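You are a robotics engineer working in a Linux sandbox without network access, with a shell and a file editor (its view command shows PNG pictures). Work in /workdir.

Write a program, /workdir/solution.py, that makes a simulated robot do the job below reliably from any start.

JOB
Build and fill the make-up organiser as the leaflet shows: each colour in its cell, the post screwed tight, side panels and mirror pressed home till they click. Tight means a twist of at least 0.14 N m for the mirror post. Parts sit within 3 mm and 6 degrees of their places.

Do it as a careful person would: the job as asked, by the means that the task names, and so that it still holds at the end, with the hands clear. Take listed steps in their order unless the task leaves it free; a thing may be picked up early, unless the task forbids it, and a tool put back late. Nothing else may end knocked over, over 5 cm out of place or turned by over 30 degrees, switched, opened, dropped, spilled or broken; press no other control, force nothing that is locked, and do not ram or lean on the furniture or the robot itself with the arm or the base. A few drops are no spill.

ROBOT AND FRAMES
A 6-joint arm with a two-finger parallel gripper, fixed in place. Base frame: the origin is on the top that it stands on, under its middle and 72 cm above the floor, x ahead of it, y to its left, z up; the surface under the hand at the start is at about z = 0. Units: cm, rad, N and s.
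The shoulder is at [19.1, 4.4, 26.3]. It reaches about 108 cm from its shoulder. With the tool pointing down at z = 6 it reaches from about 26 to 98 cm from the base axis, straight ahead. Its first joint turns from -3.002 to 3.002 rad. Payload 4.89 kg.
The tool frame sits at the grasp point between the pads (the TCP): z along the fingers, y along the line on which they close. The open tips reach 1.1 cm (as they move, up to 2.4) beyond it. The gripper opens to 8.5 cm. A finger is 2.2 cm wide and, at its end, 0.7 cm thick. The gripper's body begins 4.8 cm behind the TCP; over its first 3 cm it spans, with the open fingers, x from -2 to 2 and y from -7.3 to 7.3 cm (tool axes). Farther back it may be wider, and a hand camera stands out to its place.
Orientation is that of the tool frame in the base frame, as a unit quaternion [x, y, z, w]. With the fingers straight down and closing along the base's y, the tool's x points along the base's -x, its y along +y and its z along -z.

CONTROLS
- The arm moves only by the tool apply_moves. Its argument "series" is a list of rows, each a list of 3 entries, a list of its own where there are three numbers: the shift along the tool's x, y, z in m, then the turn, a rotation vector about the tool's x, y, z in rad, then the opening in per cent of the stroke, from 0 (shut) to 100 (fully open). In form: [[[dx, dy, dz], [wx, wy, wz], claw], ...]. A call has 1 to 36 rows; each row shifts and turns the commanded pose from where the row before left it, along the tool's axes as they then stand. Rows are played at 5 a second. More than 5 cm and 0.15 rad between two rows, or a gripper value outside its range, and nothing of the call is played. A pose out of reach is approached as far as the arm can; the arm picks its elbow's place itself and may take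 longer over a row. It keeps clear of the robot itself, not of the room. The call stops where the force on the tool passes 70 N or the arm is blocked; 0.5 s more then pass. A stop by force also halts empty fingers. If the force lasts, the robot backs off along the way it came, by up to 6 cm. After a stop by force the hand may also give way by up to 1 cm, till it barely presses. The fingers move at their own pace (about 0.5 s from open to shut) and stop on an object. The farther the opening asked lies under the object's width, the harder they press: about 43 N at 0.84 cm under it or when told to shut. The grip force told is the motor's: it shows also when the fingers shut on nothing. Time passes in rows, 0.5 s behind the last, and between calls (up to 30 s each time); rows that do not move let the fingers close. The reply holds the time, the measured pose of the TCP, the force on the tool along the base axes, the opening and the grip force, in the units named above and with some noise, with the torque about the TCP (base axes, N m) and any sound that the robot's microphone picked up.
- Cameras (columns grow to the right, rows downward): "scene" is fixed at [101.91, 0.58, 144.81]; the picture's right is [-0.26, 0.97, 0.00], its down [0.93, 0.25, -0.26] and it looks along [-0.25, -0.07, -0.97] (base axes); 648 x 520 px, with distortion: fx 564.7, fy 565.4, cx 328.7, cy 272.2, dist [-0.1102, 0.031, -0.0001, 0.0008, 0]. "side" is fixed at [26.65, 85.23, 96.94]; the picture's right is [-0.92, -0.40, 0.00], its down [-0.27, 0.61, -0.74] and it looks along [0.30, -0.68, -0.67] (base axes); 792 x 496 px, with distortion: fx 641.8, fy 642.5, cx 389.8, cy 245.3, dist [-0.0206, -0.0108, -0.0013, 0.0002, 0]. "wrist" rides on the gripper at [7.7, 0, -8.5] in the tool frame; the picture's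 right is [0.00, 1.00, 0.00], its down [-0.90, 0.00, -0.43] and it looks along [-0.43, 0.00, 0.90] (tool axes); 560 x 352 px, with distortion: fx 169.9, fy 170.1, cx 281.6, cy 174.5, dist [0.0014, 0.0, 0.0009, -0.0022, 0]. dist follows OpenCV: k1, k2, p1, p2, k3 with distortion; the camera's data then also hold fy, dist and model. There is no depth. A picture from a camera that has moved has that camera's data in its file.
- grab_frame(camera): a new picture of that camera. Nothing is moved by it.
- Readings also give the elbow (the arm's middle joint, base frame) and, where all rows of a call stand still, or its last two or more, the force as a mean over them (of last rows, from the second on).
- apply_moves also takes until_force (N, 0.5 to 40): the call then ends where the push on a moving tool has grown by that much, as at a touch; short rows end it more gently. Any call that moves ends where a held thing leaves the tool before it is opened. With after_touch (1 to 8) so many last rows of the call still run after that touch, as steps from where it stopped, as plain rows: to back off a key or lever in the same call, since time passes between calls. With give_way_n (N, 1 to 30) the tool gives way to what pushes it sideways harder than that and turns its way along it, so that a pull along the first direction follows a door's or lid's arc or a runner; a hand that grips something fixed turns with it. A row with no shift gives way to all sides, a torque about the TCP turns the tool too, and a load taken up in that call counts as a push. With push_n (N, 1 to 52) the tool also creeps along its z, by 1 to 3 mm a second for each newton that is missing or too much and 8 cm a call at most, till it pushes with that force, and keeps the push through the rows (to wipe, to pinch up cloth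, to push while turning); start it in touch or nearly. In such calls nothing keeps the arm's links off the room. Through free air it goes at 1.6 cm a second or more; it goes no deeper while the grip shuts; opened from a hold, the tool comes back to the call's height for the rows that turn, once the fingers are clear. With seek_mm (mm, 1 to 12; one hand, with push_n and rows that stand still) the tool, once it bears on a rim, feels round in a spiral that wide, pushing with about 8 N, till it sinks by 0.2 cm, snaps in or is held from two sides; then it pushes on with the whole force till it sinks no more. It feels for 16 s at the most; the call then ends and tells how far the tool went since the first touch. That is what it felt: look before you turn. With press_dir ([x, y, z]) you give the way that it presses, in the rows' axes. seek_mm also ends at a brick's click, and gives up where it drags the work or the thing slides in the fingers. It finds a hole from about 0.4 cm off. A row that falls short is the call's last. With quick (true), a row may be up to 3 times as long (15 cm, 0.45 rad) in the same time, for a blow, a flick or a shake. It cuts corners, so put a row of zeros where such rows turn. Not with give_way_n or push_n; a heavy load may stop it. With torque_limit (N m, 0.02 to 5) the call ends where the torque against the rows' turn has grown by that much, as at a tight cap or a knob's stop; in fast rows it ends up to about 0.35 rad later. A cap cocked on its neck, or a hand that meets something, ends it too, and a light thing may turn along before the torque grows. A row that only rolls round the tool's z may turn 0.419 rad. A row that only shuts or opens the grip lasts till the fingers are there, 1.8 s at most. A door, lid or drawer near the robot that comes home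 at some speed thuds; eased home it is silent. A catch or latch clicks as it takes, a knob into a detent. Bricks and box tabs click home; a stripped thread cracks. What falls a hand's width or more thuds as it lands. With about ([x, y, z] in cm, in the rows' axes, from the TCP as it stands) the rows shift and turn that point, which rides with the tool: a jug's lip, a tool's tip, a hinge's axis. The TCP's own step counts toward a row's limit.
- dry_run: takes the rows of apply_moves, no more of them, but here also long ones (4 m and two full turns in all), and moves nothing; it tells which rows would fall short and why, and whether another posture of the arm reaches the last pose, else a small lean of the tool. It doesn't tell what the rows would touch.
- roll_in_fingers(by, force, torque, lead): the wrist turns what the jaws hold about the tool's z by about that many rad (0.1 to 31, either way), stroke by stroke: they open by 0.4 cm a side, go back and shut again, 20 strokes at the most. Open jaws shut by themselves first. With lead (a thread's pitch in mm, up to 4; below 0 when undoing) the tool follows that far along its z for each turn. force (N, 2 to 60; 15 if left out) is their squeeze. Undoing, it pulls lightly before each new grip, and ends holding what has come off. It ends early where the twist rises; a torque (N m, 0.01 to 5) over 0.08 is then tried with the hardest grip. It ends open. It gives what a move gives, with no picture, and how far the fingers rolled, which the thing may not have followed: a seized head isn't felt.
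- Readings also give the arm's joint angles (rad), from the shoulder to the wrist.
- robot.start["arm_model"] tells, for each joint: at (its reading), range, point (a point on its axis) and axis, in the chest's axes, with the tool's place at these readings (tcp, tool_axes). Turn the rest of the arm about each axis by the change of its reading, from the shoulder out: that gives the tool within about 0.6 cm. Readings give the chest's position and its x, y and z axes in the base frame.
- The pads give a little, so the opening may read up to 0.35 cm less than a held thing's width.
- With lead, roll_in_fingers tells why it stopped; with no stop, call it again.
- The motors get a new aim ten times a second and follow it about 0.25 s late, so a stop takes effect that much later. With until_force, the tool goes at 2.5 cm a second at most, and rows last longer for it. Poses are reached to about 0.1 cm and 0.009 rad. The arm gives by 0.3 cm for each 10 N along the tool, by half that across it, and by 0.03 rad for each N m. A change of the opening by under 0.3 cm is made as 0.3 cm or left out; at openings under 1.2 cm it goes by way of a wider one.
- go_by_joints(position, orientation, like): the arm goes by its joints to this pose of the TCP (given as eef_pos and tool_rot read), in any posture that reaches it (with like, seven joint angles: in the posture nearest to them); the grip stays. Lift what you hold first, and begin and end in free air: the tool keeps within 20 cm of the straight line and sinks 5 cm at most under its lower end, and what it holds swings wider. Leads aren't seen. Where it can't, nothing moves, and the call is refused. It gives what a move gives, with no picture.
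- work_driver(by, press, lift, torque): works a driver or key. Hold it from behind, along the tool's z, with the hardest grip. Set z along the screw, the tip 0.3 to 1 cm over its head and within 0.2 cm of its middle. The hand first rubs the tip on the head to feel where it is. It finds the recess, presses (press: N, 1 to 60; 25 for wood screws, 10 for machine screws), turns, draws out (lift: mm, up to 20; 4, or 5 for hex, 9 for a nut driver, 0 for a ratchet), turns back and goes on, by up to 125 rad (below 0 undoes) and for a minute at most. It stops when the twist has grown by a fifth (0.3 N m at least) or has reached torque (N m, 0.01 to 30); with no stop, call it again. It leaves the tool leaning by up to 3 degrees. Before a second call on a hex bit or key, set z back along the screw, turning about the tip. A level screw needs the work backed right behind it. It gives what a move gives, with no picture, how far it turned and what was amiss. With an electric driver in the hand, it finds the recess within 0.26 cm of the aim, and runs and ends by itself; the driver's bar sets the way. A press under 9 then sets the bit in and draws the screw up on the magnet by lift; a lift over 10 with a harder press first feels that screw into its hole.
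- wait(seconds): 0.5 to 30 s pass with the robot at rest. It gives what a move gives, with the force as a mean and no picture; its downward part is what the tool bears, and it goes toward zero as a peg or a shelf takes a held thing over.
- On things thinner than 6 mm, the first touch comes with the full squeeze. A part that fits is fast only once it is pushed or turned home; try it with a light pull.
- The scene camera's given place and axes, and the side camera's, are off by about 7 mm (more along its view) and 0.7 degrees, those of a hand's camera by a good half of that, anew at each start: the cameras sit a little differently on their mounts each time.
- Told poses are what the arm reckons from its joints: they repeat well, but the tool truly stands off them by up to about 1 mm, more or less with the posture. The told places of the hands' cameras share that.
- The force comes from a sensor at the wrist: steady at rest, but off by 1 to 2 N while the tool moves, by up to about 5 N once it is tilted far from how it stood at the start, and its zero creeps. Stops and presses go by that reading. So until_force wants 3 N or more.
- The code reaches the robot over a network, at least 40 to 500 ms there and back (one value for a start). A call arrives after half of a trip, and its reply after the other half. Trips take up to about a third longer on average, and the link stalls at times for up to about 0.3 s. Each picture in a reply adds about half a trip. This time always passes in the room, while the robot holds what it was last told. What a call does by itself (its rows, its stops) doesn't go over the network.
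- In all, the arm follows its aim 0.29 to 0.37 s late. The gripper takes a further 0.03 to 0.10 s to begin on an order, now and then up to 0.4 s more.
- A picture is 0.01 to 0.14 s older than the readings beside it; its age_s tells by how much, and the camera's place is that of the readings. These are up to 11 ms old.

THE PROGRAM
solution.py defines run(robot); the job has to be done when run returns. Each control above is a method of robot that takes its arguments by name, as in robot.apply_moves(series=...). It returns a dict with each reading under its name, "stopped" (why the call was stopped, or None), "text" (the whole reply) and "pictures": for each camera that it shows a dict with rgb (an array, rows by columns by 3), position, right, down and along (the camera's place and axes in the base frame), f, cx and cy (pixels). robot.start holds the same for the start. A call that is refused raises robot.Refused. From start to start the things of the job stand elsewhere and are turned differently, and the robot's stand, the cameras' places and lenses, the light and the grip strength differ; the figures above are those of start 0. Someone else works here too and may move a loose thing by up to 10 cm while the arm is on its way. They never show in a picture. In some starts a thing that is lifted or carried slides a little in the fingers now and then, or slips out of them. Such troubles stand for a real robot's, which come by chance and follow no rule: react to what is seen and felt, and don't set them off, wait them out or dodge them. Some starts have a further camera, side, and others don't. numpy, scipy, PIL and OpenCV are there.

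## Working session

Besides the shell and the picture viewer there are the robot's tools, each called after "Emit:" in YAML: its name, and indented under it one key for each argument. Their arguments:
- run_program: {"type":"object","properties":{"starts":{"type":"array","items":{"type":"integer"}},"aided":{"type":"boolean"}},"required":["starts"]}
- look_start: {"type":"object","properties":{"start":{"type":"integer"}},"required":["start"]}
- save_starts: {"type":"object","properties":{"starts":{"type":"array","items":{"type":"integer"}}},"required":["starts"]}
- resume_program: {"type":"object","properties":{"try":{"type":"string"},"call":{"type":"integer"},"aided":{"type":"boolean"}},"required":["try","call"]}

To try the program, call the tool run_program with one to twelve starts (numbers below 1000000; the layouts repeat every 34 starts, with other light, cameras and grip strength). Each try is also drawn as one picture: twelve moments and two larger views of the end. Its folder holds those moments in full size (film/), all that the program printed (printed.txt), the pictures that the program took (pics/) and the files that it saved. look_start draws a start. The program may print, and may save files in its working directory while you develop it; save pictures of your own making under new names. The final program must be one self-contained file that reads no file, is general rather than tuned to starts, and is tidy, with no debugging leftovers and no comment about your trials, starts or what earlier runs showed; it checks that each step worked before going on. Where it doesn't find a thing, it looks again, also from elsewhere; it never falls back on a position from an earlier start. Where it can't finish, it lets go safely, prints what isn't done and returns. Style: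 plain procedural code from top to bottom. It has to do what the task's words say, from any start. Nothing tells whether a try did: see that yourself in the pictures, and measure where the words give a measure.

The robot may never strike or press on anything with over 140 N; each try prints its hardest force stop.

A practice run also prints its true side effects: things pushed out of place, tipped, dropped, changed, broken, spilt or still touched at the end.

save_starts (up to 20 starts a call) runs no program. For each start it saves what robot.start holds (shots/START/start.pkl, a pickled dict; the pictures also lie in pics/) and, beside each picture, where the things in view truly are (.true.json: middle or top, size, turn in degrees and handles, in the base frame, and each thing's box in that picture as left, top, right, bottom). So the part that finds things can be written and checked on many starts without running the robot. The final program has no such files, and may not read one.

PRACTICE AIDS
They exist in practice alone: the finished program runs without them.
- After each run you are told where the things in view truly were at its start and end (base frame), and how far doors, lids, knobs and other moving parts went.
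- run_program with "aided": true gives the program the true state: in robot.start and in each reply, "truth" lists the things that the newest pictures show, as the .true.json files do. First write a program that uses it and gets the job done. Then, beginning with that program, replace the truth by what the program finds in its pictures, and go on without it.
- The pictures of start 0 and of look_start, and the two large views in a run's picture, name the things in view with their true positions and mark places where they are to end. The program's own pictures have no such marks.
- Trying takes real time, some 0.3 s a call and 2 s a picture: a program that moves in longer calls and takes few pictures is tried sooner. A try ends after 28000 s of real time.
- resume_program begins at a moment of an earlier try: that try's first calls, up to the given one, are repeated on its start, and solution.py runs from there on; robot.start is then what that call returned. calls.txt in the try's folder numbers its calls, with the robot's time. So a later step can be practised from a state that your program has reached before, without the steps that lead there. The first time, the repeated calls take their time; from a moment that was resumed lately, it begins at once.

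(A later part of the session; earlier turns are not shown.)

```bash
cd /workdir/dev; cat src/40_vision.py src/45_search.py
```

```text
# ---------------------------------------------------------------------------------------------
# Pictures, and fitting a thing's edges to them

def new_view(job, camera, picture):
    """A picture with its camera's pose, and the distance at which the robot blocks each pixel."""
    told = frame(picture['position'])
    told[:3, :3] = Rotation.from_matrix(np.transpose([picture[k] for k in ('right', 'down', 'along')])).as_matrix()
    view = Record(camera=camera, told=told, pose=told @ job.mounts[camera], lens=np.array(picture['dist'], float),
                  focal=np.array([picture['f'], picture['fy']]), centre=np.array([picture['cx'], picture['cy']]),
                  soft=cv2.GaussianBlur(picture['rgb'].astype(np.float32), (0, 0), 0.6), edges={})
    view.tints = np.log(view.soft + 8) @ np.array([[1, 0, 1 / 3], [-1, -1, 1 / 3], [0, 1, 1 / 3]], np.float32)
    view.glare = np.clip((cv2.dilate(view.soft.max(2), None) - 225) / 25, 0, 1)
    height, width = view.soft.shape[:2]
    pixels = np.mgrid[1:width + 1:3, 1:height + 1:3].T.astype(float)
    flat = cv2.undistortPoints(((pixels - view.centre) / view.focal).reshape(-1, 1, 2), np.eye(3), view.lens)
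    rays = unit(np.insert(flat[:, 0], 2, 1, axis=1)) @ view.pose[:3, :3].T
    balls = placed(hand_balls(job.width), job.tool)
    balls = balls[:-5] if camera == 'wrist' else np.vstack([balls, arm_balls(job.arm, job.joints[None])[0]])
    towards = balls[:, :3] - view.pose[:3, 3]
    along = rays @ towards.T
    hits = (along > 0) & ((towards ** 2).sum(1) - along ** 2 < (balls[:, 3] + 0.01 * along) ** 2)
    blocked = np.where(hits, along - balls[:, 3] / 2, 1e3).min(1).reshape(pixels.shape[:2])
    view.blocked = blocked.repeat(3, 0).repeat(3, 1)
    return view


def look(job, camera='wrist'):
    return new_view(job, camera, job.robot.grab_frame(camera=camera)['pictures'][camera])


def project(view, points):
    local = (points - view.pose[:3, 3]) @ view.pose[:3, :3]
    depth = np.maximum(local[..., 2], 0.1)
    x, y = local[..., 0] / depth, local[..., 1] / depth
    k1, k2, p1, p2, k3 = view.lens
    square = np.minimum(x * x + y * y, 6)
    radial = 1 + square * (k1 + square * (k2 + square * k3))
    return np.stack([x * radial + 2 * p1 * x * y + p2 * (square + 2 * x * x),
                     y * radial + 2 * p2 * x * y + p1 * (square + 2 * y * y)], -1) * view.focal + view.centre


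def pixels_per_cm(view, point):
    return view.focal[0] / norm(point - view.pose[:3, 3])


def at_pixels(image, pixels):
    column, row = np.moveaxis(np.clip(pixels + 0.5, 0, np.array(image.shape[1::-1]) - 1).astype(int), -1, 0)
    return image[row, column]


def in_sight(view, points, solids):
    """Which points lie in the picture, hidden neither by the robot nor by a (thing, pose) of solids."""
    eye = view.pose[:3, 3]
    pixels = project(view, points)
    far, rays = norm(points - eye, axis=-1), unit(points - eye)
    seen = ((pixels > 4) & (pixels < np.array(view.soft.shape[1::-1]) - 5)).all(-1)
    seen &= far < at_pixels(view.blocked, pixels)
    for thing, pose in solids:
        near = seen & (norm(np.cross(rays, place_of(pose, thing.middle) - eye), axis=1) < thing.radius)
        if near.any():
            seen[near] = first_hit(thing.shapes, place_of(inv(pose), eye), rays[near] @ pose[:3, :3]) > far[near] - 0.2
    return seen


def seen_edges(view, thing, pose, others):
    """The thing's edge points that the view shows: in its own frame, as pixels, and their normals there."""
    grazed = outlines(thing.shapes, place_of(inv(pose), view.pose[:3, 3]), 0.25)
    points, ways = (np.concatenate(pair) for pair in zip(thing.edges, grazed))
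    pixels = project(view, apply(pose, points))
    along = project(view, apply(pose, points + 0.1 * ways)) - pixels
    seen = in_sight(view, apply(pose, points), [(thing, pose)] + others) & (norm(along, axis=1) > 0.08)
    return points[seen], pixels[seen], unit(along[seen]) @ [[0, 1], [-1, 0]]


def find_steps(view, pixels, normals, reach):
    """How far along each normal the colour changes most, and how clear that step is (0 to 1)."""
    shifts = np.arange(-reach - 1, reach + 1.01, 0.5)
    probes = pixels[:, None] + shifts[:, None] * normals[:, None]
    beside = (normals @ [[0, -1], [1, 0]])[:, None]
    colours = sum(cv2.remap(view.soft, (probes + k * beside).astype(np.float32), None, cv2.INTER_CUBIC,
                            borderMode=cv2.BORDER_REPLICATE) for k in (-1, 0, 1)) / 3
    slopes = norm(colours[:, 2:] - colours[:, :-2], axis=2)
    peaks = (slopes[:, 1:-1] >= slopes[:, :-2]) & (slopes[:, 1:-1] > slopes[:, 2:])
    best = (peaks * slopes[:, 1:-1] * np.exp(-0.85 * (shifts[2:-2] / reach) ** 2)).argmax(1)
    each = np.arange(len(pixels))
    before, top, after = (slopes[each, best + k] for k in (0, 1, 2))
    offsets = shifts[best + 2] + 0.25 * np.clip((before - after) / np.minimum(before - 2 * top + after, -1e-6), -2, 2)
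    contrast = top / (colours[each, best + 2].mean(1) + 30)
    return offsets, np.clip((contrast - 0.04) / 0.12, 0, 1) * peaks[each, best]


def fit(views, thing, pose, slack, reaches, others=(), pivot=None, mount=None):
    """Moves the pose till the thing's edges lie on those in the views.

    slack says how far it may be off along and about the pivot's axes (its own, if none is given),
    reaches how far edges are looked for in each round. A camera's mount, if given, is corrected
    along with it. Returns the pose and the share of the edges in sight that were matched.
    """
    first = pivot = pose if pivot is None else pivot
    offset, share = inv(pivot) @ pose, 0.0
    stiffness = 1 / np.concatenate([slack, [1, 1, 1, 0.05, 0.05, 0.05]]) ** 2
    for reach in reaches:
        found = []
        for view in views:
            points, pixels, normals = seen_edges(view, thing, pose, list(others))
            if len(points):
                world = apply(pose, points)
                scale = pixels_per_cm(view, world.mean(0))
                span = int(np.clip(reach * scale + 0.5, 2, 12))
                offsets, weights = find_steps(view, pixels, normals, span)
                pulls = np.stack([((project(view, world + 0.01 * axis) - pixels) * normals).sum(1) / 0.01
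                                  for axis in (X, Y, Z)], 1)
                own, seen = pulls @ pivot[:3, :3], -pulls @ view.pose[:3, :3] * (mount is not None)
                slopes = np.hstack([own, np.cross(apply(offset, points), own),
                                    seen, np.cross(apply(inv(view.pose), world), seen)])
                found.append((slopes, offsets, weights, 0 * weights + span / 4,
                              0.6 + 0.03 * scale + 0.4 * at_pixels(view.glare, pixels)))
        if not found:
            return pose, 0.0
        slopes, offsets, weights, scatter, leeway = (np.concatenate(column) for column in zip(*found))
        drift = np.concatenate([twist(inv(first) @ pivot), np.zeros(6)])
        step = np.zeros(12)
        for tolerance in np.outer([2, 1.4, 1, 1, 1], scatter):
            trust = weights / (1 + ((offsets - slopes @ step) / tolerance) ** 2) ** 2
            step = np.linalg.solve(slopes.T @ (slopes * trust[:, None]) + np.diag(stiffness),
                                   slopes.T @ (offsets * trust) - stiffness * drift)
        pivot = pivot @ frame(step[:3], step[3:6])
        pose = pivot @ offset
        facing = unit(slopes[:, :3] @ pivot[:3, :3].T)[:, :2]
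        matched = facing.T @ (facing * (weights * (np.abs(offsets - slopes @ step) < leeway))[:, None])
        share = np.sqrt(max(np.linalg.det(matched), 0) / np.linalg.det(facing.T @ facing + 3 * np.eye(2)))
        if mount is not None:
            mount[:] = mount @ frame(step[6:9], step[9:])
            for view in views:
                view.pose = view.told @ mount
    return pose, share


# ---------------------------------------------------------------------------------------------
# Searching for a thing by its colours and edges

# A tint is log(red / green), log(blue / green) and the mean log brightness, less those of the base's wood.
# Each paint has a tint in light and one in shade, a scatter about them, and a range of brightness.
PAINTS = dict(
    wood=((0, 0), (0.13, -0.28), 0.04, -1.1, 0.4), board=((0.055, 0.015), (0.13, -0.12), 0.045, -1.1, 0.2),
    white=((-0.14, 0.3), (-0.02, 0.15), 0.07, -1, 1), sage=((-0.36, 0.18), (-0.13, 0.08), 0.07, -1.4, 0.3),
    purple=((0.08, 0.42), (0.13, 0.36), 0.09, -1.1, -0.2), rose=((0.05, 0.27), (0.26, 0.15), 0.06, -1.3, 0.4),
    brass=((0.07, -0.28), (0.28, -0.85), 0.1, -1.5, -0.2), red=((0.55, 0.2), (1.15, 0.3), 0.16, -1.6, -0.3),
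    pink=((0.22, 0.42), (0.38, 0.32), 0.1, -0.8, 0.4), orange=((0.38, -0.22), (0.5, -0.75), 0.13, -1.2, 0),
    blue=((-0.1, 0.5), (-0.55, 0.95), 0.15, -1.4, 0), teal=((-0.55, 0.22), (-1.3, 0.25), 0.12, -1.3, 0),
    yellow=((0.02, -0.42), (0.06, -1.15), 0.13, -0.9, 0.3), glass=None)
FOUND, SURE, CERTAIN = 0.17, 0.3, 0.55       # merits of a fit: worth a closer look, good to act on, beyond doubt
WAYS = unit(np.vstack([spin(np.arange(8) * np.pi / 8)[:, :3, 0], spin(np.arange(8) * np.pi / 4)[:, :3, 0] + Z, Z]))


def likeness(job, view, pixels, paint):
    """How much the pixels look like the paint (0 to 1)."""
    if paint == 'glass':
        return 1 - likeness(job, view, pixels, 'brass')
    wood, doubt = job.balances[view.camera]
    light, shade, scatter, darkest, brightest = (np.array(value) for value in PAINTS[paint])
    tints = at_pixels(view.tints, pixels) - wood
    hue, way = tints[..., :2] - light, shade - light
    hue -= np.clip(hue @ way / (way @ way), 0, 1)[..., None] * way
    excess = tints[..., 2] - np.clip(tints[..., 2], darkest, brightest)
    scatter = scatter + doubt + 0.1 * at_pixels(view.glare, pixels)
    return 1 / (1 + ((hue ** 2).sum(-1) / scatter ** 2 + (excess / 0.2) ** 2) ** 2)


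def seen_skin(view, thing, pose, others):
    """The points of the thing's skin that the view shows, in its own frame, and their paints."""
    points, normals = apply(pose, thing.points), thing.normals @ pose[:3, :3].T
    seen = (unit(view.pose[:3, 3] - points) * normals).sum(1) > 0.25
    seen[seen] = in_sight(view, points[seen], [(thing, pose)] + others)
    return thing.points[seen], thing.paints[seen]


def balance(job, views):
    """Takes the base's wood as the measure of a camera's colours."""
    base, tints = job.base, []
    for view in views:
        points, paints = seen_skin(view, base, base.pose, standing(job, base))
        pixels = project(view, apply(base.pose, points[paints == 'wood']))
        tints.append(at_pixels(view.tints, pixels[at_pixels(view.glare, pixels) < 0.9]))
    tints = np.concatenate(tints)
    job.balances[views[0].camera] = np.median(tints[tints[:, 2] > np.quantile(tints[:, 2], 0.25)], axis=0), 0


def thinned(points, most):
    return points[np.linspace(0, len(points) - 1, min(most, len(points))).astype(int)]


def agreement(job, views, skins, poses, most=200):
    """The share of the skin in each view that shows its paint, for a pose or a stack of them."""
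    logs = weights = 0
    for paint in set(np.concatenate([paints for _, paints in skins])):
        total = count = 0
        for view, (points, paints) in zip(views, skins):
            own = points[paints == paint]
            if len(own):
                total += len(own) * likeness(job, view, project(view, apply(poses, thinned(own, most))), paint).mean(-1)
                count += len(own)
        logs, weights = logs + np.log((total + 0.3) / (count + 2) + 0.02) * count ** 0.5, weights + count ** 0.5
    return np.exp(logs / weights) if weights else 0.0


def edge_map(view, blur):
    """Each pixel's edge as a complex number: its strength, at twice its angle."""
    blur = 0.7 * 1.5 ** round(max(0, np.log(blur / 0.7) / np.log(1.5)))
    if blur not in view.edges:
        shades = view.soft / (cv2.blur(view.soft.mean(2), (3, 3))[..., None] + 30)
        down, right = np.gradient(shades, axis=(0, 1))
        edges = -((right + 1j * down) ** 2).sum(2)
        edges *= np.clip((np.sqrt(np.abs(edges)) - 0.04) / 0.12, 0, 1) / (np.abs(edges) + 1e-9)
        edges = cv2.GaussianBlur(np.dstack([edges.real, edges.imag]), (0, 0), blur) @ [1, 1j] * max(1, 0.8 * blur)
        view.edges[blur] = (edges / np.maximum(np.abs(edges), 1)).astype(np.complex64)
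    return view.edges[blur]


def clues(job, views, grid, step, paints):
    """For each point of the grid: how much the views show an edge along each of WAYS, and each paint."""
    sums, weights = np.zeros((len(WAYS) + len(paints),) + grid.shape[:3], np.float32), 0.3
    for view in views:
        scale, pixels = step * pixels_per_cm(view, grid.mean((0, 1, 2))), project(view, grid)
        weight = in_sight(view, grid, []) * np.float32(min(1, scale / 2.5))
        edges = (at_pixels(edge_map(view, 0.5 * scale), pixels).conj() * weight).astype(np.complex64)
        slopes = np.array(np.gradient(pixels @ [1, 1j], axis=(2, 1, 0)), np.complex64)
        for k, way in enumerate(WAYS.astype(np.complex64)):
            along = np.tensordot(way, slopes, 1) + 1e-6
            sums[k] += (edges * along / along.conj()).real
        for k, paint in enumerate(paints):
            sums[len(WAYS) + k] += weight * likeness(job, view, pixels, paint)
        weights = weights + weight
    return np.maximum(sums / weights, 0)


def candidates(job, views, thing, centre, reach, count):
    """The likeliest poses in which the thing could rest within reach of the centre."""
    step = max(0.5, thing.radius / 14, reach / 50)
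    rim, levels = int(thing.radius / step) + 1, int(np.ptp(thing.heights) / step) + 1
    tall = max(np.ptp(apply(rest, thing.points)[:, 2]) for rest in thing.rests) + 0.6
    side = np.arange(-int(reach / step) - rim, int(reach / step) + rim + 1)
    z, y, x = np.meshgrid(np.arange(levels + int(tall / step) + 2), side, side, indexing='ij')
    grid = np.stack([x, y, z], -1) * step + (*centre[:2], thing.heights[0])
    paints = [paint for paint in PAINTS if paint in thing.paints and paint != 'glass']
    filled = solid_gaps(grid, standing(job, thing)) < 0.1
    signs = (clues(job, views, grid, step, paints) * ~filled).ravel()
    tops = cv2.dilate((grid[..., 2] * filled).max(0), np.ones((rim, rim)))
    allowed = ((grid[..., 2] < tops + 0.8) & (np.maximum(np.abs(x), np.abs(y)) * step < reach))[:levels]
    strides = np.array([1, len(side), len(side) ** 2, z.size])
    first = rim * (1 + len(side))

    def mean_sign(points, channels):
        cells = np.column_stack([np.round(points / step).astype(int), channels]) @ strides + first
        total = np.zeros(allowed.size - 2 * first, np.float32)
        for cell in np.unique(cells):
            total += signs[cell:cell + len(total)]
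        return total / len(np.unique(cells))

    found = []
    for rest in thing.rests:
        sweep = 2 * np.pi / (len(thing.turns) if abs(rest[2, 2]) > 0.99 else 1)
        for turned in spin(np.arange(0, sweep, 1.2 * step / thing.radius)) @ rest:
            pose = turned @ frame(-thing.middle)
            pose = raised(pose, -apply(pose, thing.edges[0])[:, 2].min())
            points, ways = (thinned(some, 70) for some in thing.edges)
            score = 0.15 + mean_sign(apply(pose, points), np.abs(ways @ pose[:3, :3].T @ WAYS.T).argmax(1))
            for k, paint in enumerate(paints):
                points = thinned(thing.points[(thing.paints == paint) & (thing.normals @ pose[2, :3] > -0.3)], 24)
                if len(points):
                    score *= (0.1 + mean_sign(apply(pose, points), [len(WAYS) + k] * len(points))) ** (1 / len(paints))
            score = np.pad(score, first).reshape(allowed.shape) * allowed
            for _ in range(4):
                _, row, column = best = np.unravel_index(score.argmax(), score.shape)
                found.append((score[best], frame(grid[best]) @ pose))
                score[:, max(0, row - rim):row + rim, max(0, column - rim):column + rim] = 0
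    poses = []
    for _, pose in sorted(found, key=lambda pair: -pair[0]):
        near = [other for other in poses if norm(place_of(other - pose, thing.middle)) < 1.5 * thing.radius]
        if len(poses) < count and len(near) < 6:
            if all(np.any(misplacement(thing, pose, other) > (3 * step, 0.4)) for other in near):
                poses.append(pose)
    return poses


def misplacement(thing, pose, goal):
    """How far, and by what angle, a thing at this pose is from the goal, or from what looks the same."""
    angle = norm(twist(inv(goal @ thing.turns) @ pose)[:, 3:], axis=1).min()
    if len(thing.turns) > 2:
        angle = np.arccos(np.clip(pose[:3, 2] @ goal[:3, 2], -1, 1))
    return np.array([norm(place_of(pose, thing.middle) - place_of(goal, thing.middle)), angle])


def unclaimed(view, solids, centre, reach, hiding=()):
    """The view, blind along the edges that the solids within reach of the centre account for."""
    claimed = np.zeros(view.blocked.shape, np.uint8)
    solids = [solid for solid in solids if solid_gaps(centre[None], [solid], reach + 4) < reach + 4]
    for thing, pose in solids:
        column, row = np.round(seen_edges(view, thing, pose, solids + list(hiding))[1]).astype(int).T
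        claimed[row, column] = 1
    size = 5 if pixels_per_cm(view, centre) > 8 else 3
    claimed = cv2.dilate(claimed, cv2.getStructuringElement(cv2.MORPH_ELLIPSE, (size, size)))
    return Record(**dict(vars(view), blocked=view.blocked * (1 - claimed)))


def ground(point, solids):
    """The height of what lies under the point."""
    drops = [first_hit(thing.shapes, place_of(inv(pose), point), -pose[2:3, :3])[0] for thing, pose in solids]
    return point[2] - min(drops + [point[2]])


def slid(views, thing, pose, others, reaches=(0.5, 0.3, 0.15)):
    """Fits a thing by sliding and turning it on the level."""
    return fit(views, thing, pose, [1, 1, 0.002, 0.001, 0.001, 0.1], reaches, others, frame(place_of(pose, thing.middle)))


def rest_gap(thing, poses, others, most):
    """How far the thing floats over what is around it; negative as far as it is sunk into another."""
    points = apply(poses, thinned(thing.edges[0], most))
    return np.minimum(solid_gaps(points, others, 2), np.maximum(points[..., 2], 0)).min(-1)


def shaken(job, views, thing, pose, others, spreads):
    """Tries poses all about this one, by each spread in turn, and closes in on those that show and rest best."""
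    for spread in spreads:
        pivot = frame(place_of(pose, thing.middle))
        edges = [[thinned(some, 70) for some in seen_edges(view, thing, pose, others)] for view in views]
        skins = [seen_skin(view, thing, pose, others) for view in views]
        steps = job.dice.normal(size=(150, 6)) * spread / np.repeat([1, 0.8 * thing.radius], 3)
        for _ in range(3):
            trials = pivot @ frame(steps[:, :3], steps[:, 3:]) @ inv(pivot) @ pose
            score = np.ones(len(trials))
            for view, (points, _, normals) in zip(views, edges):
                signs = at_pixels(edge_map(view, 0.3 * spread * pixels_per_cm(view, pivot[:3, 3])),
                                  project(view, apply(trials, points)))
                score += np.maximum(-(signs.conj() * (normals @ [1, 1j]) ** 2).real, 0).sum(1)
            score *= np.sqrt(agreement(job, views, skins, trials, 25))
            score /= 1 + 0.3 * np.maximum(np.abs(rest_gap(thing, trials, others, 40)) - 0.15, 0)
            best = steps[np.argsort(score)[-15:]]
            steps = best.mean(0) + job.dice.normal(size=(150, 15)) @ (best - best.mean(0)) * 0.3
        pose = pivot @ frame(*np.split(best.mean(0), 2)) @ inv(pivot) @ pose
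    return pose


def levelled(thing, pose, others):
    """The thing turned about its middle onto its nearest face or side, and set on what is under it."""
    if len(thing.turns) > 2 and abs(pose[2, 2]) < 0.99:
        pose = pose @ spin(-np.arctan2(pose[2, 0], pose[2, 1]))
    up = pose[2, :3]
    axis = np.cross(np.round(up / np.abs(up).max() * 0.5001), up)
    pose = pose @ frame(thing.middle, unit(axis) * np.arcsin(min(norm(axis), 1))) @ frame(-thing.middle)
    return raised(pose, ground(place_of(pose, thing.middle), others) - apply(pose, thing.edges[0])[:, 2].min())


def settled(views, thing, pose, others):
    """Fits a thing closely from this pose on: level and on the ground if it nearly is."""
    pose, _ = fit(views, thing, pose, [1, 1, 1, 0.2, 0.2, 0.2], (0.2, 0.15, 0.15), others, pose @ frame(thing.middle))
    level = levelled(thing, pose, others)
    return slid(views, thing, level, others, (0.2, 0.15))[0] if np.all(misplacement(thing, pose, level) < (0.25, 0.08)) else pose


def merit(job, views, thing, pose, others):
    """How well the thing at this pose shows in the views (0 to 1); less if it is tilted, floats or is sunk in another."""
    worth = agreement(job, views, [seen_skin(view, thing, pose, others) for view in views], pose)
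    worth = min(worth, 0.45 + 0.5 * worth) * (1 if pose[2, 2] > 0.99 else 0.85)
    worth /= 1 + 2 * max(abs(rest_gap(thing, pose, others, 400)) - 0.2, 0)
    worth *= max(0, 1 - 2 * np.mean(solid_gaps(apply(pose, thing.points - 0.15 * thing.normals), others) < 0))
    if worth < FOUND:
        return worth / 2
    bare = [unclaimed(view, others, place_of(pose, thing.middle), thing.radius, [(thing, pose)]) for view in views]
    return worth * fit(bare, thing, pose, np.full(6, 1e-4), [0], others)[1]


def look_alikes(thing, pose):
    """The thing turned over or round on the spot."""
    turns = [2 * X] + ([] if len(thing.turns) > 1 else [2 * Y, 2 * Z] + [Z, -Z] * bool(thing.half[1] > thing.half[0]))
    centre = thing.points.mean(0)
    return pose @ frame(centre, QUARTER * np.array(turns)) @ frame(-centre)


def find(job, views, thing, centre, reach, likely=()):
    """Looks for the thing at the likely poses and, unless it is there beyond doubt, within reach of the centre.

    A pose that is turned or placed like a likely one is favoured. Returns whether the thing is found.
    """
    others, found = standing(job, thing) + in_hand(job), []

    def weigh(pose):
        worth = merit(job, views, thing, pose, others)
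        length = sum(len(seen_edges(view, thing, pose, others)[0]) for view in views)
        favour = max([np.cumprod(misplacement(thing, pose, other)[::-1] < (0.1, 0.6)).sum() for other in likely] + [0])
        found.append(Record(pose=pose, merit=worth, rank=worth * length ** 0.4 * 1.15 ** favour))

    def best(count):
        return sorted(found, key=lambda trial: -trial.rank)[:count]

    def refine(pose, spreads):
        weigh(settled(views, thing, shaken(job, views, thing, pose, others, spreads), others))

    flat = len(thing.rests) == 1
    for pose in likely:
        weigh(slid(views, thing, pose, others)[0])
        if not flat:
            refine(pose, (0.5, 0.25))
    if not found or best(1)[0].merit < CERTAIN:
        bare = [unclaimed(view, others, centre, 1.4 * reach) for view in views]
        for k, pose in enumerate(candidates(job, bare, thing, centre, reach, 10 if flat else 30)):
            if k > 2 and best(1)[0].merit > CERTAIN:
                break
            if flat:
                weigh(slid(views, thing, raised(pose, -pose[2, 3]), others, (1.5, 0.9, 0.6, 0.3, 0.15))[0])
            else:
                refine(pose, (0.8, 0.35))
    if flat:
        for shift in (1.1, 0.55, 0.5):
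            for pose in best(1)[0].pose @ frame(shift * np.array([X, -X, Y, -Y])):
                weigh(slid(views, thing, pose, others, (0.3, 0.15, 0.15))[0])
    else:
        for trial in best(3):
            refine(trial.pose, (0.5, 0.25))
        pose = best(1)[0].pose
        for other in [levelled(thing, pose, others), *look_alikes(thing, pose)]:
            refine(other, (0.5, 0.25))
    thing.merit = best(1)[0].merit
    if thing.merit > FOUND:
        thing.pose = best(1)[0].pose
    return thing.merit > FOUND
```

```bash
cd /workdir/dev; cat src/50_plan.py src/55_grips.py src/60_survey.py
```

```text
# ---------------------------------------------------------------------------------------------
# Keeping clear

CRUISE = 17                                  # a height at which the empty hand passes over any loose part


def standing(job, but=None):
    """(thing, pose) of everything that has been found and isn't in the hand."""
    return [(thing, thing.pose) for thing in job.things
            if thing.pose is not None and thing is not but and thing is not job.held]


def in_hand(job):
    return [(job.held, job.tool @ job.hold)] if job.held else []


def obstacles(job, but=None):
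    return standing(job, but) + job.unseen


def solid_gaps(points, solids, margin=1.0):
    """How far points lie from the nearest solid, as far as that is within the margin."""
    least = np.full(points.shape[:-1], np.inf)
    for thing, pose in solids:
        local = apply(inv(pose), points)
        near = (np.abs(local - thing.middle) - thing.half).max(-1) < margin
        least[near] = np.minimum(least[near], distance(thing.shapes, local[near]))
    return least


def gaps(balls, solids):
    """How near each set of balls comes to the table or to one of the solids, up to 2 cm."""
    centres, radii = balls[..., :3], balls[..., 3]
    return (np.minimum(solid_gaps(centres, solids, radii + 2), centres[..., 2]) - radii).min(-1, initial=2)


def room(job, tools, balls, solids):
    """The gap left by the hand and the arm at each tool pose (below 0 if out of reach), and the joint angles."""
    gap, joints = gaps(placed(balls, tools), solids), np.zeros((len(tools), 6))
    free = gap > 0
    if free.any():
        joints[free], reached = solve_joints(job.arm, tools[free])
        arm_gap = gaps(arm_balls(job.arm, joints[free]), solids) - 0.5
        gap[free] = np.where(reached, np.minimum(gap[free], arm_gap), -1)
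    return gap, joints


def moving_balls(job):
    balls = hand_balls(max(job.width, job.opening))
    if job.held is None:
        return balls
    return np.vstack([balls, np.insert(apply(job.hold, job.held.points[::2]), 3, 0.8, axis=1)])


def hoisted(job, pose, height):
    """The joint angles that bring the pose up to this height, drawn in as far as the reach asks."""
    inward = unit((job.arm.points[0] - pose[:3, 3]) * (1, 1, 0))
    poses = frame(np.outer(np.arange(0, 16, 0.5), inward)) @ raised(pose, max(0, height - pose[2, 3]))
    joints, reached = solve_joints(job.arm, poses)
    return joints[reached.argmax()]


def travel(job, goal):
    """Goes up, across and down to the goal, no higher than it takes to clear everything."""
    balls, solids = moving_balls(job), obstacles(job)
    empty_and_far = job.held is None and norm((goal - job.aim)[:2, 3]) > 12
    for height in np.arange(max(min(job.aim[2, 3], goal[2, 3]), CRUISE * empty_and_far), 45, 2):
        ends = np.array([hoisted(job, pose, height) for pose in (job.aim, goal)])
        fine = posture(job.arm, np.linspace(*ends, 20))[0]
        steps = twist(inv(fine[:-1]) @ fine[1:])
        count = int(20 * max(norm(steps[:, :3], axis=1).max() / 4, norm(steps[:, 3:], axis=1).max() / 0.14)) + 1
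        joints = np.linspace(*ends, 3 * count + 1)
        path = posture(job.arm, joints)[0]
        if min(gaps(placed(balls, path), solids).min(), gaps(arm_balls(job.arm, joints), solids).min()) > 1.5:
            break
    rise = line(job.aim, path[0], 3) if height > job.aim[2, 3] else path[:0]
    fall = line(path[-1], goal, 3) if height > goal[2, 3] else line(path[-4], goal, 4.5)
    across = path[3::3] if height > goal[2, 3] else path[3:-1:3]
    follow(job, [*rise, *across, *fall, goal])


def vantage(job, point, far, heading, pitch=0.0):
    """A free pose from which the hand's camera sees the point from this far, turned and pitched about as asked."""
    turns, pitches = (each.ravel() for each in np.meshgrid(np.arange(-6, 6) * np.pi / 6, np.arange(-4, 5) / 4))
    tools = frame(point) @ spin(heading + turns) @ DOWN @ frame(turn=np.outer(pitches, Y))
    tools = tools @ frame((0.14 * far - 7.7, 0, 8.5 - far))
    free = room(job, tools, moving_balls(job), obstacles(job))[0] > 1
    if not free.any():
        if far > 60:
            raise Setback('there is no place to look from')
        return vantage(job, point, far + 5, heading, pitch)
    return tools[free][(0.4 * np.abs(turns) + np.abs(pitches - pitch))[free].argmin()]


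def heading_of(pose):
    return np.arctan2(pose[1, 0], pose[0, 0])


# ---------------------------------------------------------------------------------------------
# The steps of the leaflet, and the ways of holding each part

CLOSING = dict(x=spin(QUARTER) @ DOWN, y=DOWN, z=frame(turn=QUARTER * X) @ DOWN)
UPRIGHT, ON_SIDE, ON_END, IN_SLOT = frame(turn=QUARTER * np.array([0 * X, -X, Y, Y]))


def grips(points, closing, width, depth, cost=0.0, final=True, pitches=range(24), corner=False, flips=(0, np.pi)):
    """Grips that close along an axis of the part and reach so deep past a point, pitched in steps of 15 degrees.

    Only a final grip will do for fitting the part. A corner grip holds the point at a corner of the pads.
    """
    return [Record(width=width, cost=cost, final=final,
                   pose=frame(point) @ CLOSING[closing] @ frame(turn=pitch * np.pi / 12 * Y) @ spin(flip)
                   @ frame((side, 0, depth - tip_length(width))))
            for point in points for pitch in pitches for flip in flips for side in ((-1, 1) if corner else (0,))]


def round_grips(height, width, depth, cost=0.0, **more):
    return grips([height * Z], 'y', width, depth, cost, flips=(0,), **more)


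def new_part(name, shapes, turns, home, entry, leeway, holds, board, seats=(), fastening=None, stages=(UPRIGHT,),
             way=-Z, handover=(0, 0, 0)):
    """A part that enters its place along way, for so many cm, till the fingers leave it at home plus handover.

    Stopping less than leeway short of that, it is surely in. stages are the rests in which it can be set down.
    """
    rests = [frame(turn=k * np.pi / 6 * X) for k in (range(7) if turns > 1 else range(-5, 7))]
    rests += [] if turns > 2 else [ON_END, inv(ON_END)][:3 - turns]
    return new_thing(name, shapes, turns, rests, (-1, 7), home=home, entry=entry, leeway=leeway, grips=holds,
                     board=board, seats=seats, way=way, handover=handover, fastening=fastening, stages=stages,
                     known=False, done=False)


def leaflet_steps(left, right):
    """The parts in the order in which the leaflet has them fitted."""
    parts = [new_part('long divider', LONG_SHAPES, 2, frame(TRAY), 2.2, 1.6,
                      grips([(0, 0, 2.2)], 'y', 0.4, 0.8) + grips([(3.8, 0, 2.2)], 'y', 0.4, 0.8, 0.3)
                      + grips([(0, 0, 1.5), (3.8, 0, 1.5)], 'z', 3, 0.1, final=False, corner=True),
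                      left, [LONG_SEAT], stages=(UPRIGHT, IN_SLOT))]
    for x, name in ((-1.9, 'left'), (1.9, 'right')):
        parts.append(new_part(f'{name} short divider', SHORT_SHAPES, 2, frame(TRAY + x * X, QUARTER * Z), 3, 1.6,
                              grips([(1.9, 0, 2.2)], 'y', 0.4, 0.8) + grips([(1.9, 0, 2.6)], 'y', 0.4, 0.5, 0.4)
                              + grips([(1.2, 0, 1.5), (2.6, 0, 1.5)], 'z', 3, 0.1, final=False, corner=True),
                              left, SHORT_SEATS, stages=(UPRIGHT, IN_SLOT)))
    for x, name in ((-3.2, 'left'), (3.2, 'right')):
        parts.append(new_part(f'{name} side panel', SIDE_SHAPES, 2, frame(STAND + (x, 0, -0.8), QUARTER * Z), 0.8, 0.45,
                              grips([(0, 0, 4.4)], 'y', 0.6, 1)
                              + grips([(0, 0, 2.4), (0, 0, 3.6)], 'x', 5.8, 0.15, final=False, corner=True),
                              right, SIDE_SEATS, fastening='click'))
    parts.append(new_part('top panel', TOP_SHAPES, 2, frame(STAND + (ROOF - FLOOR) * Z), 1, 0.6,
                          grips([(0, 0, 0.4)], 'y', 5.8, 0.25) + grips([(2, 0, 0.4)], 'y', 5.8, 0.25, 0.3)
                          + grips([(0, 0, 0.4), (2.5, 0, 0.4)], 'y', 5.8, 0.2, 0.3, corner=True),
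                          right, stages=(UPRIGHT, ON_END)))
    parts.append(new_part('drawer', DRAWER_SHAPES, 1, frame(STAND), 4.1, 0.6,
                          grips([(0, -1.7, 2.2)], 'x', 5.6, 0.9)
                          + grips([(0, 0, 2.2), (0, 1.5, 2.2)], 'x', 5.6, 0.7, final=False)
                          + grips([(-1.9, 0, 2.2), (1.9, 0, 2.2)], 'y', 5.6, 0.6, final=False),
                          right, fastening='slide', stages=(UPRIGHT, ON_SIDE), way=Y, handover=(0, -2.8, 0.14)))
    for y, row in zip((1.9, -1.9), ROWS):
        for x, colour in zip((-3.8, 0, 3.8), row):
            parts.append(new_part(f'{colour} bottle', bottle_shapes(colour), 24, frame(TRAY + (x, y, 0)), 3, 1.6,
                                  round_grips(6, 1.5, 1.1) + round_grips(4.9, 1.5, 0.6, 0.3)
                                  + round_grips(1.9, 3.06, 0.7, 0.3, final=False)
                                  + round_grips(0.8, 3.06, 0.5, 0.6, final=False),
                                  left, stages=(UPRIGHT, ON_END)))
    parts.append(new_part('brush cup', CUP_SHAPES, 24, frame(RING), 0.6, 0.3,
                          round_grips(5.8, 4.8, 1.2) + round_grips(3.6, 4.8, 0.9, 0.2),
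                          right, stages=(UPRIGHT, ON_END)))
    parts.append(new_part('ring dish', DISH_SHAPES, 24, frame(STAND + (ROOF + 0.8 - FLOOR) * Z), 0.6, 0.3,
                          round_grips(1.4, 4, 0.6) + round_grips(1.4, 4, 0.3, 0.3), right, stages=(UPRIGHT, ON_END)))
    parts.append(new_part('mirror post', POST_SHAPES, 24, frame(STUD), 1.15, 0.75,
                          round_grips(8.6, 2.4, 0.9, pitches=[0]) + round_grips(8.6, 2.4, 0.5, final=False)
                          + round_grips(5.5, 1.15, 0.4, final=False), right, [POST_SEAT], fastening='screw'))
    parts.append(new_part('mirror', MIRROR_SHAPES, 1, frame(STUD + 9.5 * Z), 1.2, 0.75,
                          grips([(0, 0, 9.2)], 'y', 1, 1) + grips([(0, 0, 0.8)], 'x', 1.6, 0.5, 0.3),
                          right, [MIRROR_SEAT], fastening='click'))
    return parts


def new_job(robot):
    wood = np.array([0.19, -0.38, 5.1]), 0.1        # any pale wood, till the base has been seen
    job = Record(robot=robot, arm=arm_model(robot.start), held=None, opening=STROKE, clicked=False, unseen=[],
                 dice=np.random.default_rng(0),
                 mounts=dict(wrist=np.eye(4), scene=np.eye(4)), balances=dict(wrist=wood, scene=wood),
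                 base=new_thing('base', BASE_SHAPES), leaflet=new_thing('leaflet', LEAFLET_SHAPES),
                 boards=[new_thing('left board', LEFT_BOARD_SHAPES, side=-1),
                         new_thing('right board', RIGHT_BOARD_SHAPES, side=1)])
    job.parts = leaflet_steps(*job.boards)
    job.things = [new_thing('stand', ROBOT_STAND_SHAPES, pose=np.eye(4)), job.base, job.leaflet, *job.boards, *job.parts]
    read(job, robot.start)
    job.aim = job.tool
    return job


# ---------------------------------------------------------------------------------------------
# Finding the kit

def find_base(job):
    """Finds the base in the fixed camera's picture, swinging the arm aside if it is in the way."""
    axis = frame(job.arm.points[0])
    start = raised(job.aim, max(0, 36 - job.aim[2, 3]))
    for swing in (0, 0.6, -0.6, 1.2):
        if swing:
            move(job, raised(job.aim, start[2, 3] - job.aim[2, 3]))
            travel(job, axis @ spin(swing * np.sign(-job.arm.at[0])) @ inv(axis) @ start)
        view = look(job, 'scene')
        if find(job, [view], job.base, 30 * X, 75) and job.base.merit > SURE:
            balance(job, [view])
            return view
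    raise Setback('the base is nowhere to be seen')


def calibrate(job):
    """Finds how both cameras sit on their mounts, from views of the base from all sides while it stays in place."""
    base = job.base
    find_base(job)
    job.layout = job.leaflet.pose = sighted = base.pose
    job.unseen, aside = [(new_thing('unseen', UNSEEN_SHAPES), job.layout)], job.aim
    for _ in range(4):
        before, views = sighted, []
        for turn, pitch in ((0, 0), (1, 0.5), (2, 0), (-1, -0.5)):
            travel(job, vantage(job, place_of(before, (-3, 0, FLOOR)), 19, heading_of(before) + turn * QUARTER, pitch))
            views.append(look(job))
        travel(job, aside)
        overview, sighted = find_base(job), base.pose
        if np.any(misplacement(base, sighted, before) > (0.4, 0.02)):
            continue
        balance(job, views)
        find(job, views, base, sighted[:3, 3], 5)
        base.pose, share = fit(views, base, raised(base.pose, -base.pose[2, 3]), [1, 1, 0.002, 0.001, 0.001, 0.1],
                               (1, 0.7, 0.4, 0.3, 0.15, 0.15), mount=job.mounts['wrist'])
        if share > 0.5:
            balance(job, views)
            fit([overview], base, base.pose, np.full(6, 1e-5), (3, 2, 1.2, 0.7, 0.4, 0.4), mount=job.mounts['scene'])
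            job.layout = job.leaflet.pose = base.pose @ inv(sighted) @ job.layout
            return
        job.mounts['wrist'][:] = np.eye(4)
    raise Setback('the base does not show clearly')


def find_board(job, views, board):
    """Finds a board beside the base, turned the same way as that."""
    beside = place_of(job.layout, 30 * board.side * X)
    if find(job, views, board, beside, 15) and board.pose[:3, 0] @ job.layout[:3, 0] < 0:
        find(job, views, board, beside, 15, [board.pose @ spin(np.pi)])


def spot(job, views, part, centre, reach):
    """Looks for the part. It counts as known if it shows clearly, or shows again where it was."""
    before = part.pose
    likely = [] if part.board.pose is None else [part.board.pose @ seat for seat in part.seats]
    likely += [job.base.pose @ part.home] + ([] if before is None else [before])
    find(job, views, part, centre, reach, [pose for pose in likely if norm((pose[:3, 3] - centre)[:2]) < reach])
    again = before is not None and np.all(misplacement(part, part.pose, before) < (0.8, 0.15))
    part.known = part.merit > (FOUND if again else SURE)
    return part.known


def survey(job):
    """Finds the boards to either side of the base, and the parts on and around them."""
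    views = {-1: [], 1: []}
    for side in (1, -1):
        for x, y in ((23, -13), (37, -4)):
            point = place_of(job.layout, (x * side, y, BOARD))
            travel(job, vantage(job, point, 27, heading_of(job.layout) + QUARTER))
            views[side].append(look(job))
        views[-side].append(look(job, 'scene'))
    job.unseen = []
    for board in job.boards:
        find_board(job, views[board.side], board)
        for part in sorted(job.parts, key=lambda part: not len(part.seats)):
            if part.board is board:
                spot(job, views[board.side], part, place_of(job.layout, 30 * board.side * X), 26)
```

```bash
cd /workdir/dev; cat src/70_choose.py src/75_watch.py
```

```text
# ---------------------------------------------------------------------------------------------
# Choosing a grip

TAKING, LEAVING = 1.3, 0.8                   # how much wider than the part the fingers open to take it and to leave it
SPARE_PLACES = frame([(x, y, 0) for x in (-9, 0, 9) for y in (-12.5, 13)])      # on the mat, before and behind the base


def lean_costs(tools):
    """What it costs to hold the hand off the vertical. The fingers have to close about level."""
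    lean = np.arccos(np.clip(-tools[..., 2, 2], -1, 1))
    return np.where((lean < 1.65) & (np.abs(tools[..., 2, 1]) < 0.45), lean ** 2 + np.abs(tools[..., 2, 1]), np.inf)


def easiest(job, tools, checks):
    """The cost and the index of the easiest of the tool poses.

    Each check is a shift, a distance back along the fingers, an opening, and solids to keep clear of there.
    """
    costs = lean_costs(tools)
    for shift, back, opening, solids in checks:
        left = np.isfinite(costs)
        if left.any():
            gap, joints = room(job, frame(shift) @ tools[left] @ frame(-back * Z), hand_balls(min(opening, STROKE)), solids)
            winding = 0.002 * np.abs(joints[:, 5] - job.joints[5]) + 0.1 * np.maximum(np.abs(joints[:, 5]) - 2.5, 0)
            costs[left] += np.where(gap > 0.08, 0.4 * np.maximum(0.5 - gap, 0) + winding, np.inf)
    return costs.min(), costs.argmin()


def easiest_take(job, part, grip):
    """The cost of taking the part by this grip, and the best of its like-looking poses to take it in."""
    poses, wide = part.pose @ part.turns, grip.width + TAKING
    others, everything = obstacles(job, part), obstacles(job)
    cost, best = easiest(job, poses @ grip.pose, [(0 * Z, 0, grip.width, others), (3 * Z, 0, grip.width, others),
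                                                  *[(0 * Z, back, wide, everything) for back in (0, 1.5, 3.5, 7)]])
    return cost, poses[best]


def easiest_put(job, part, held_by, width, goals, back):
    """The cost of bringing the part to one of the goals from so far back, and the best of them."""
    others = obstacles(job, part)
    cost, best = easiest(job, goals @ held_by, [(0 * Z, 0, width, others), (back / 2, 0, width, others), (back, 0, width, others),
                                                *[(0 * Z, far, width + LEAVING, others) for far in (0, 1.5, 3.5, 7)]])
    return cost, goals[best]


def choose(job, part, goals, back, final):
    """The easiest grip by which the part can be both taken and brought to one of the goals, if there is any."""
    grips = [grip for grip in part.grips if grip.final or not final]
    poses = np.array([grip.pose for grip in grips])[:, None]
    bounds = (lean_costs(part.pose @ part.turns @ poses).min(1) + lean_costs(goals @ poses).min(1)
              + [grip.cost for grip in grips])
    best = None
    for k in np.argsort(bounds):
        least, grip = best.cost if best else np.inf, grips[k]
        if bounds[k] >= least - 0.05:
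            break
        taking, pose = easiest_take(job, part, grip)
        if taking + grip.cost < least:
            putting, goal = easiest_put(job, part, grip.pose, grip.width, goals, back)
            if taking + putting + grip.cost < least:
                best = Record(cost=taking + putting + grip.cost, grip=grip, pose=pose, goal=goal, final=final)
    return best


def way_home(job, part):
    """The poses in which the fingers may leave the part at its home, and the way back to where it enters."""
    return job.base.pose @ frame(part.handover) @ part.home @ part.turns, job.base.pose[:3, :3] @ (-part.way * (part.entry + 1))


def spare_poses(job, part, rest):
    """Free poses in which the part can be set down in this rest: on the mat, or a thin one on end in a slot of the base."""
    if rest is IN_SLOT:
        poses = job.base.pose @ frame([STAND + (x, 0, -0.8) for x in (-3.2, 3.2)])[:, None] @ spin([QUARTER, -QUARTER])
    else:
        poses = job.layout @ SPARE_PLACES[:, None] @ spin(np.arange(8) * np.pi / 4)
    rests = rest @ spin([0] if rest is UPRIGHT or len(part.turns) == 1 else [0, np.pi]) @ frame(-part.middle)
    rests = raised(rests, -apply(rests, part.edges[0])[..., 2].min(1))
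    poses = (poses[:, :, None] @ rests).reshape(-1, 4, 4)
    gap = solid_gaps(apply(raised(poses, 0.1), part.points), obstacles(job, part), 2).min(1)
    return poses[gap > (0.03 if rest is IN_SLOT else 1.5)]


def first_step(job, part, stages):
    """How to take the part so as to bring it home, at once or by way of these rests; None if there is no way."""
    choice, start = choose(job, part, *way_home(job, part), True), part.pose
    for k, rest in enumerate(stages if choice is None else ()):
        goals = spare_poses(job, part, rest)
        for _ in range(5):
            choice = choose(job, part, goals, 2 * Z, False) if len(goals) else None
            if choice is None:
                break
            part.pose = choice.goal
            onward, part.pose = first_step(job, part, stages[:k]), start
            if onward:
                return choice
            goals, choice = goals[[np.any(misplacement(part, goal, choice.goal) > (1, 0.1)) for goal in goals]], None
    return choice


def plan(job, part):
    choice = first_step(job, part, part.stages)
    if choice is None:
        raise Setback('there is no way to take it')
    return choice


# ---------------------------------------------------------------------------------------------
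# Keeping track

def at_home(job, part):
    off, angle = misplacement(part, part.pose, job.base.pose @ part.home)
    return off < (0.25 if part.fastening == 'slide' else 0.42) and angle < 0.1


def views_of(job, point, far):
    """Two pictures of the point, from different sides."""
    views, heading = [], heading_of(job.aim) + np.pi
    if job.held is None:
        job.opening = STROKE
    for turn, pitch in ((0, 0.25), (-np.sign(job.joints[5]) * QUARTER, -0.25)):
        travel(job, vantage(job, point, far, heading - turn, pitch))
        views.append(look(job))
    return views


def follow_base(job, views):
    """Finds the base anew, as it lies loose; what has been fitted goes with it. Returns whether it shows."""
    base, before = job.base, job.base.pose
    fitted = [(part, inv(before) @ part.pose) for part in job.parts if part.done]

    def lay(pose):
        base.pose = pose
        for part, seat in fitted:
            part.pose = pose @ seat

    pose, share = slid(views, base, before, standing(job, base) + in_hand(job), (0.6, 0.3, 0.15, 0.15))
    if share < 0.4:
        for part, _ in fitted:
            part.pose = None
        find(job, views, base, before[:3, 3], 14, [before])
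        lay(base.pose)
        pose, share = slid(views, base, base.pose, standing(job, base) + in_hand(job), (0.3, 0.15))
    lay(pose if share > 0.3 else before)
    return share > 0.3


def missing(job, views, part):
    """Whether the views show something else where the part should be."""
    skins = [seen_skin(view, part, part.pose, standing(job, part) + in_hand(job)) for view in views]
    return sum(len(points) for points, _ in skins) > 40 and agreement(job, views, skins, part.pose) < 0.2


def review(job, views, parts):
    """Follows up those of the parts that the views show not to be where they were."""
    for part in parts:
        if part.pose is not None and missing(job, views, part):
            before = part.pose
            if not spot(job, views, part, before[:3, 3], 12) or part.merit < SURE:
                part.pose = before
            part.done = part.done and at_home(job, part)


def look_around(job, views, part, centre):
    """Brings the base, the boards and the loose parts near the centre up to date, before the part is looked for there."""
    if solid_gaps(centre[None], [(job.base, job.base.pose)], 10)[0] < 10:
        follow_base(job, views)
    for board in job.boards:
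        if board.pose is not None and solid_gaps(centre[None], [(board, board.pose)], 6)[0] < 6:
            pose, share = slid(views, board, board.pose, standing(job, board), (0.3, 0.15))
            board.pose = pose if share > 0.5 else board.pose
    review(job, views, [other for other in job.parts if other is not part and not other.done
                        and other.pose is not None and norm(other.pose[:3, 3] - centre) < 16])


def locate(job, part):
    """Looks for the part where it was, then ever farther about, and lastly from close by."""
    sides = [part.board.side, 0, -part.board.side]
    places = [(place_of(job.layout, (30 * side, y, 0)), 30, 24) for side in sides for y in (-12, 6)]
    if part.pose is not None:
        last = place_of(part.pose, part.middle) * (1, 1, 0) + 2 * Z
        places = [(last, 17, 8), (last, 27, 20)] + places
    for point, far, reach in places:
        views = views_of(job, point, far)
        look_around(job, views, part, point)
        if part.board.pose is None:
            find_board(job, views, part.board)
        spot(job, views, part, point, reach)
        if part.merit > FOUND and (far > 20 or not part.known):
            point = place_of(part.pose, part.middle)
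            spot(job, views_of(job, point, 17), part, point, 6)
        if part.known:
            break
    return part.known


def lookouts(job, tool):
    """Two free poses to look from with open fingers: straight behind the tool pose, and beside that."""
    for back in range(6, 20, 2):
        tools = tool @ frame([(0, 0, -back), (0, 6, -back), (0, -6, -back)])
        gap = room(job, tools, hand_balls(STROKE), obstacles(job))[0]
        if gap[0] > 0.5 and gap[1:].max() > 0.5:
            return tools[0], tools[1 + gap[1:].argmax()]
    raise Setback('there is no place to look from')
```

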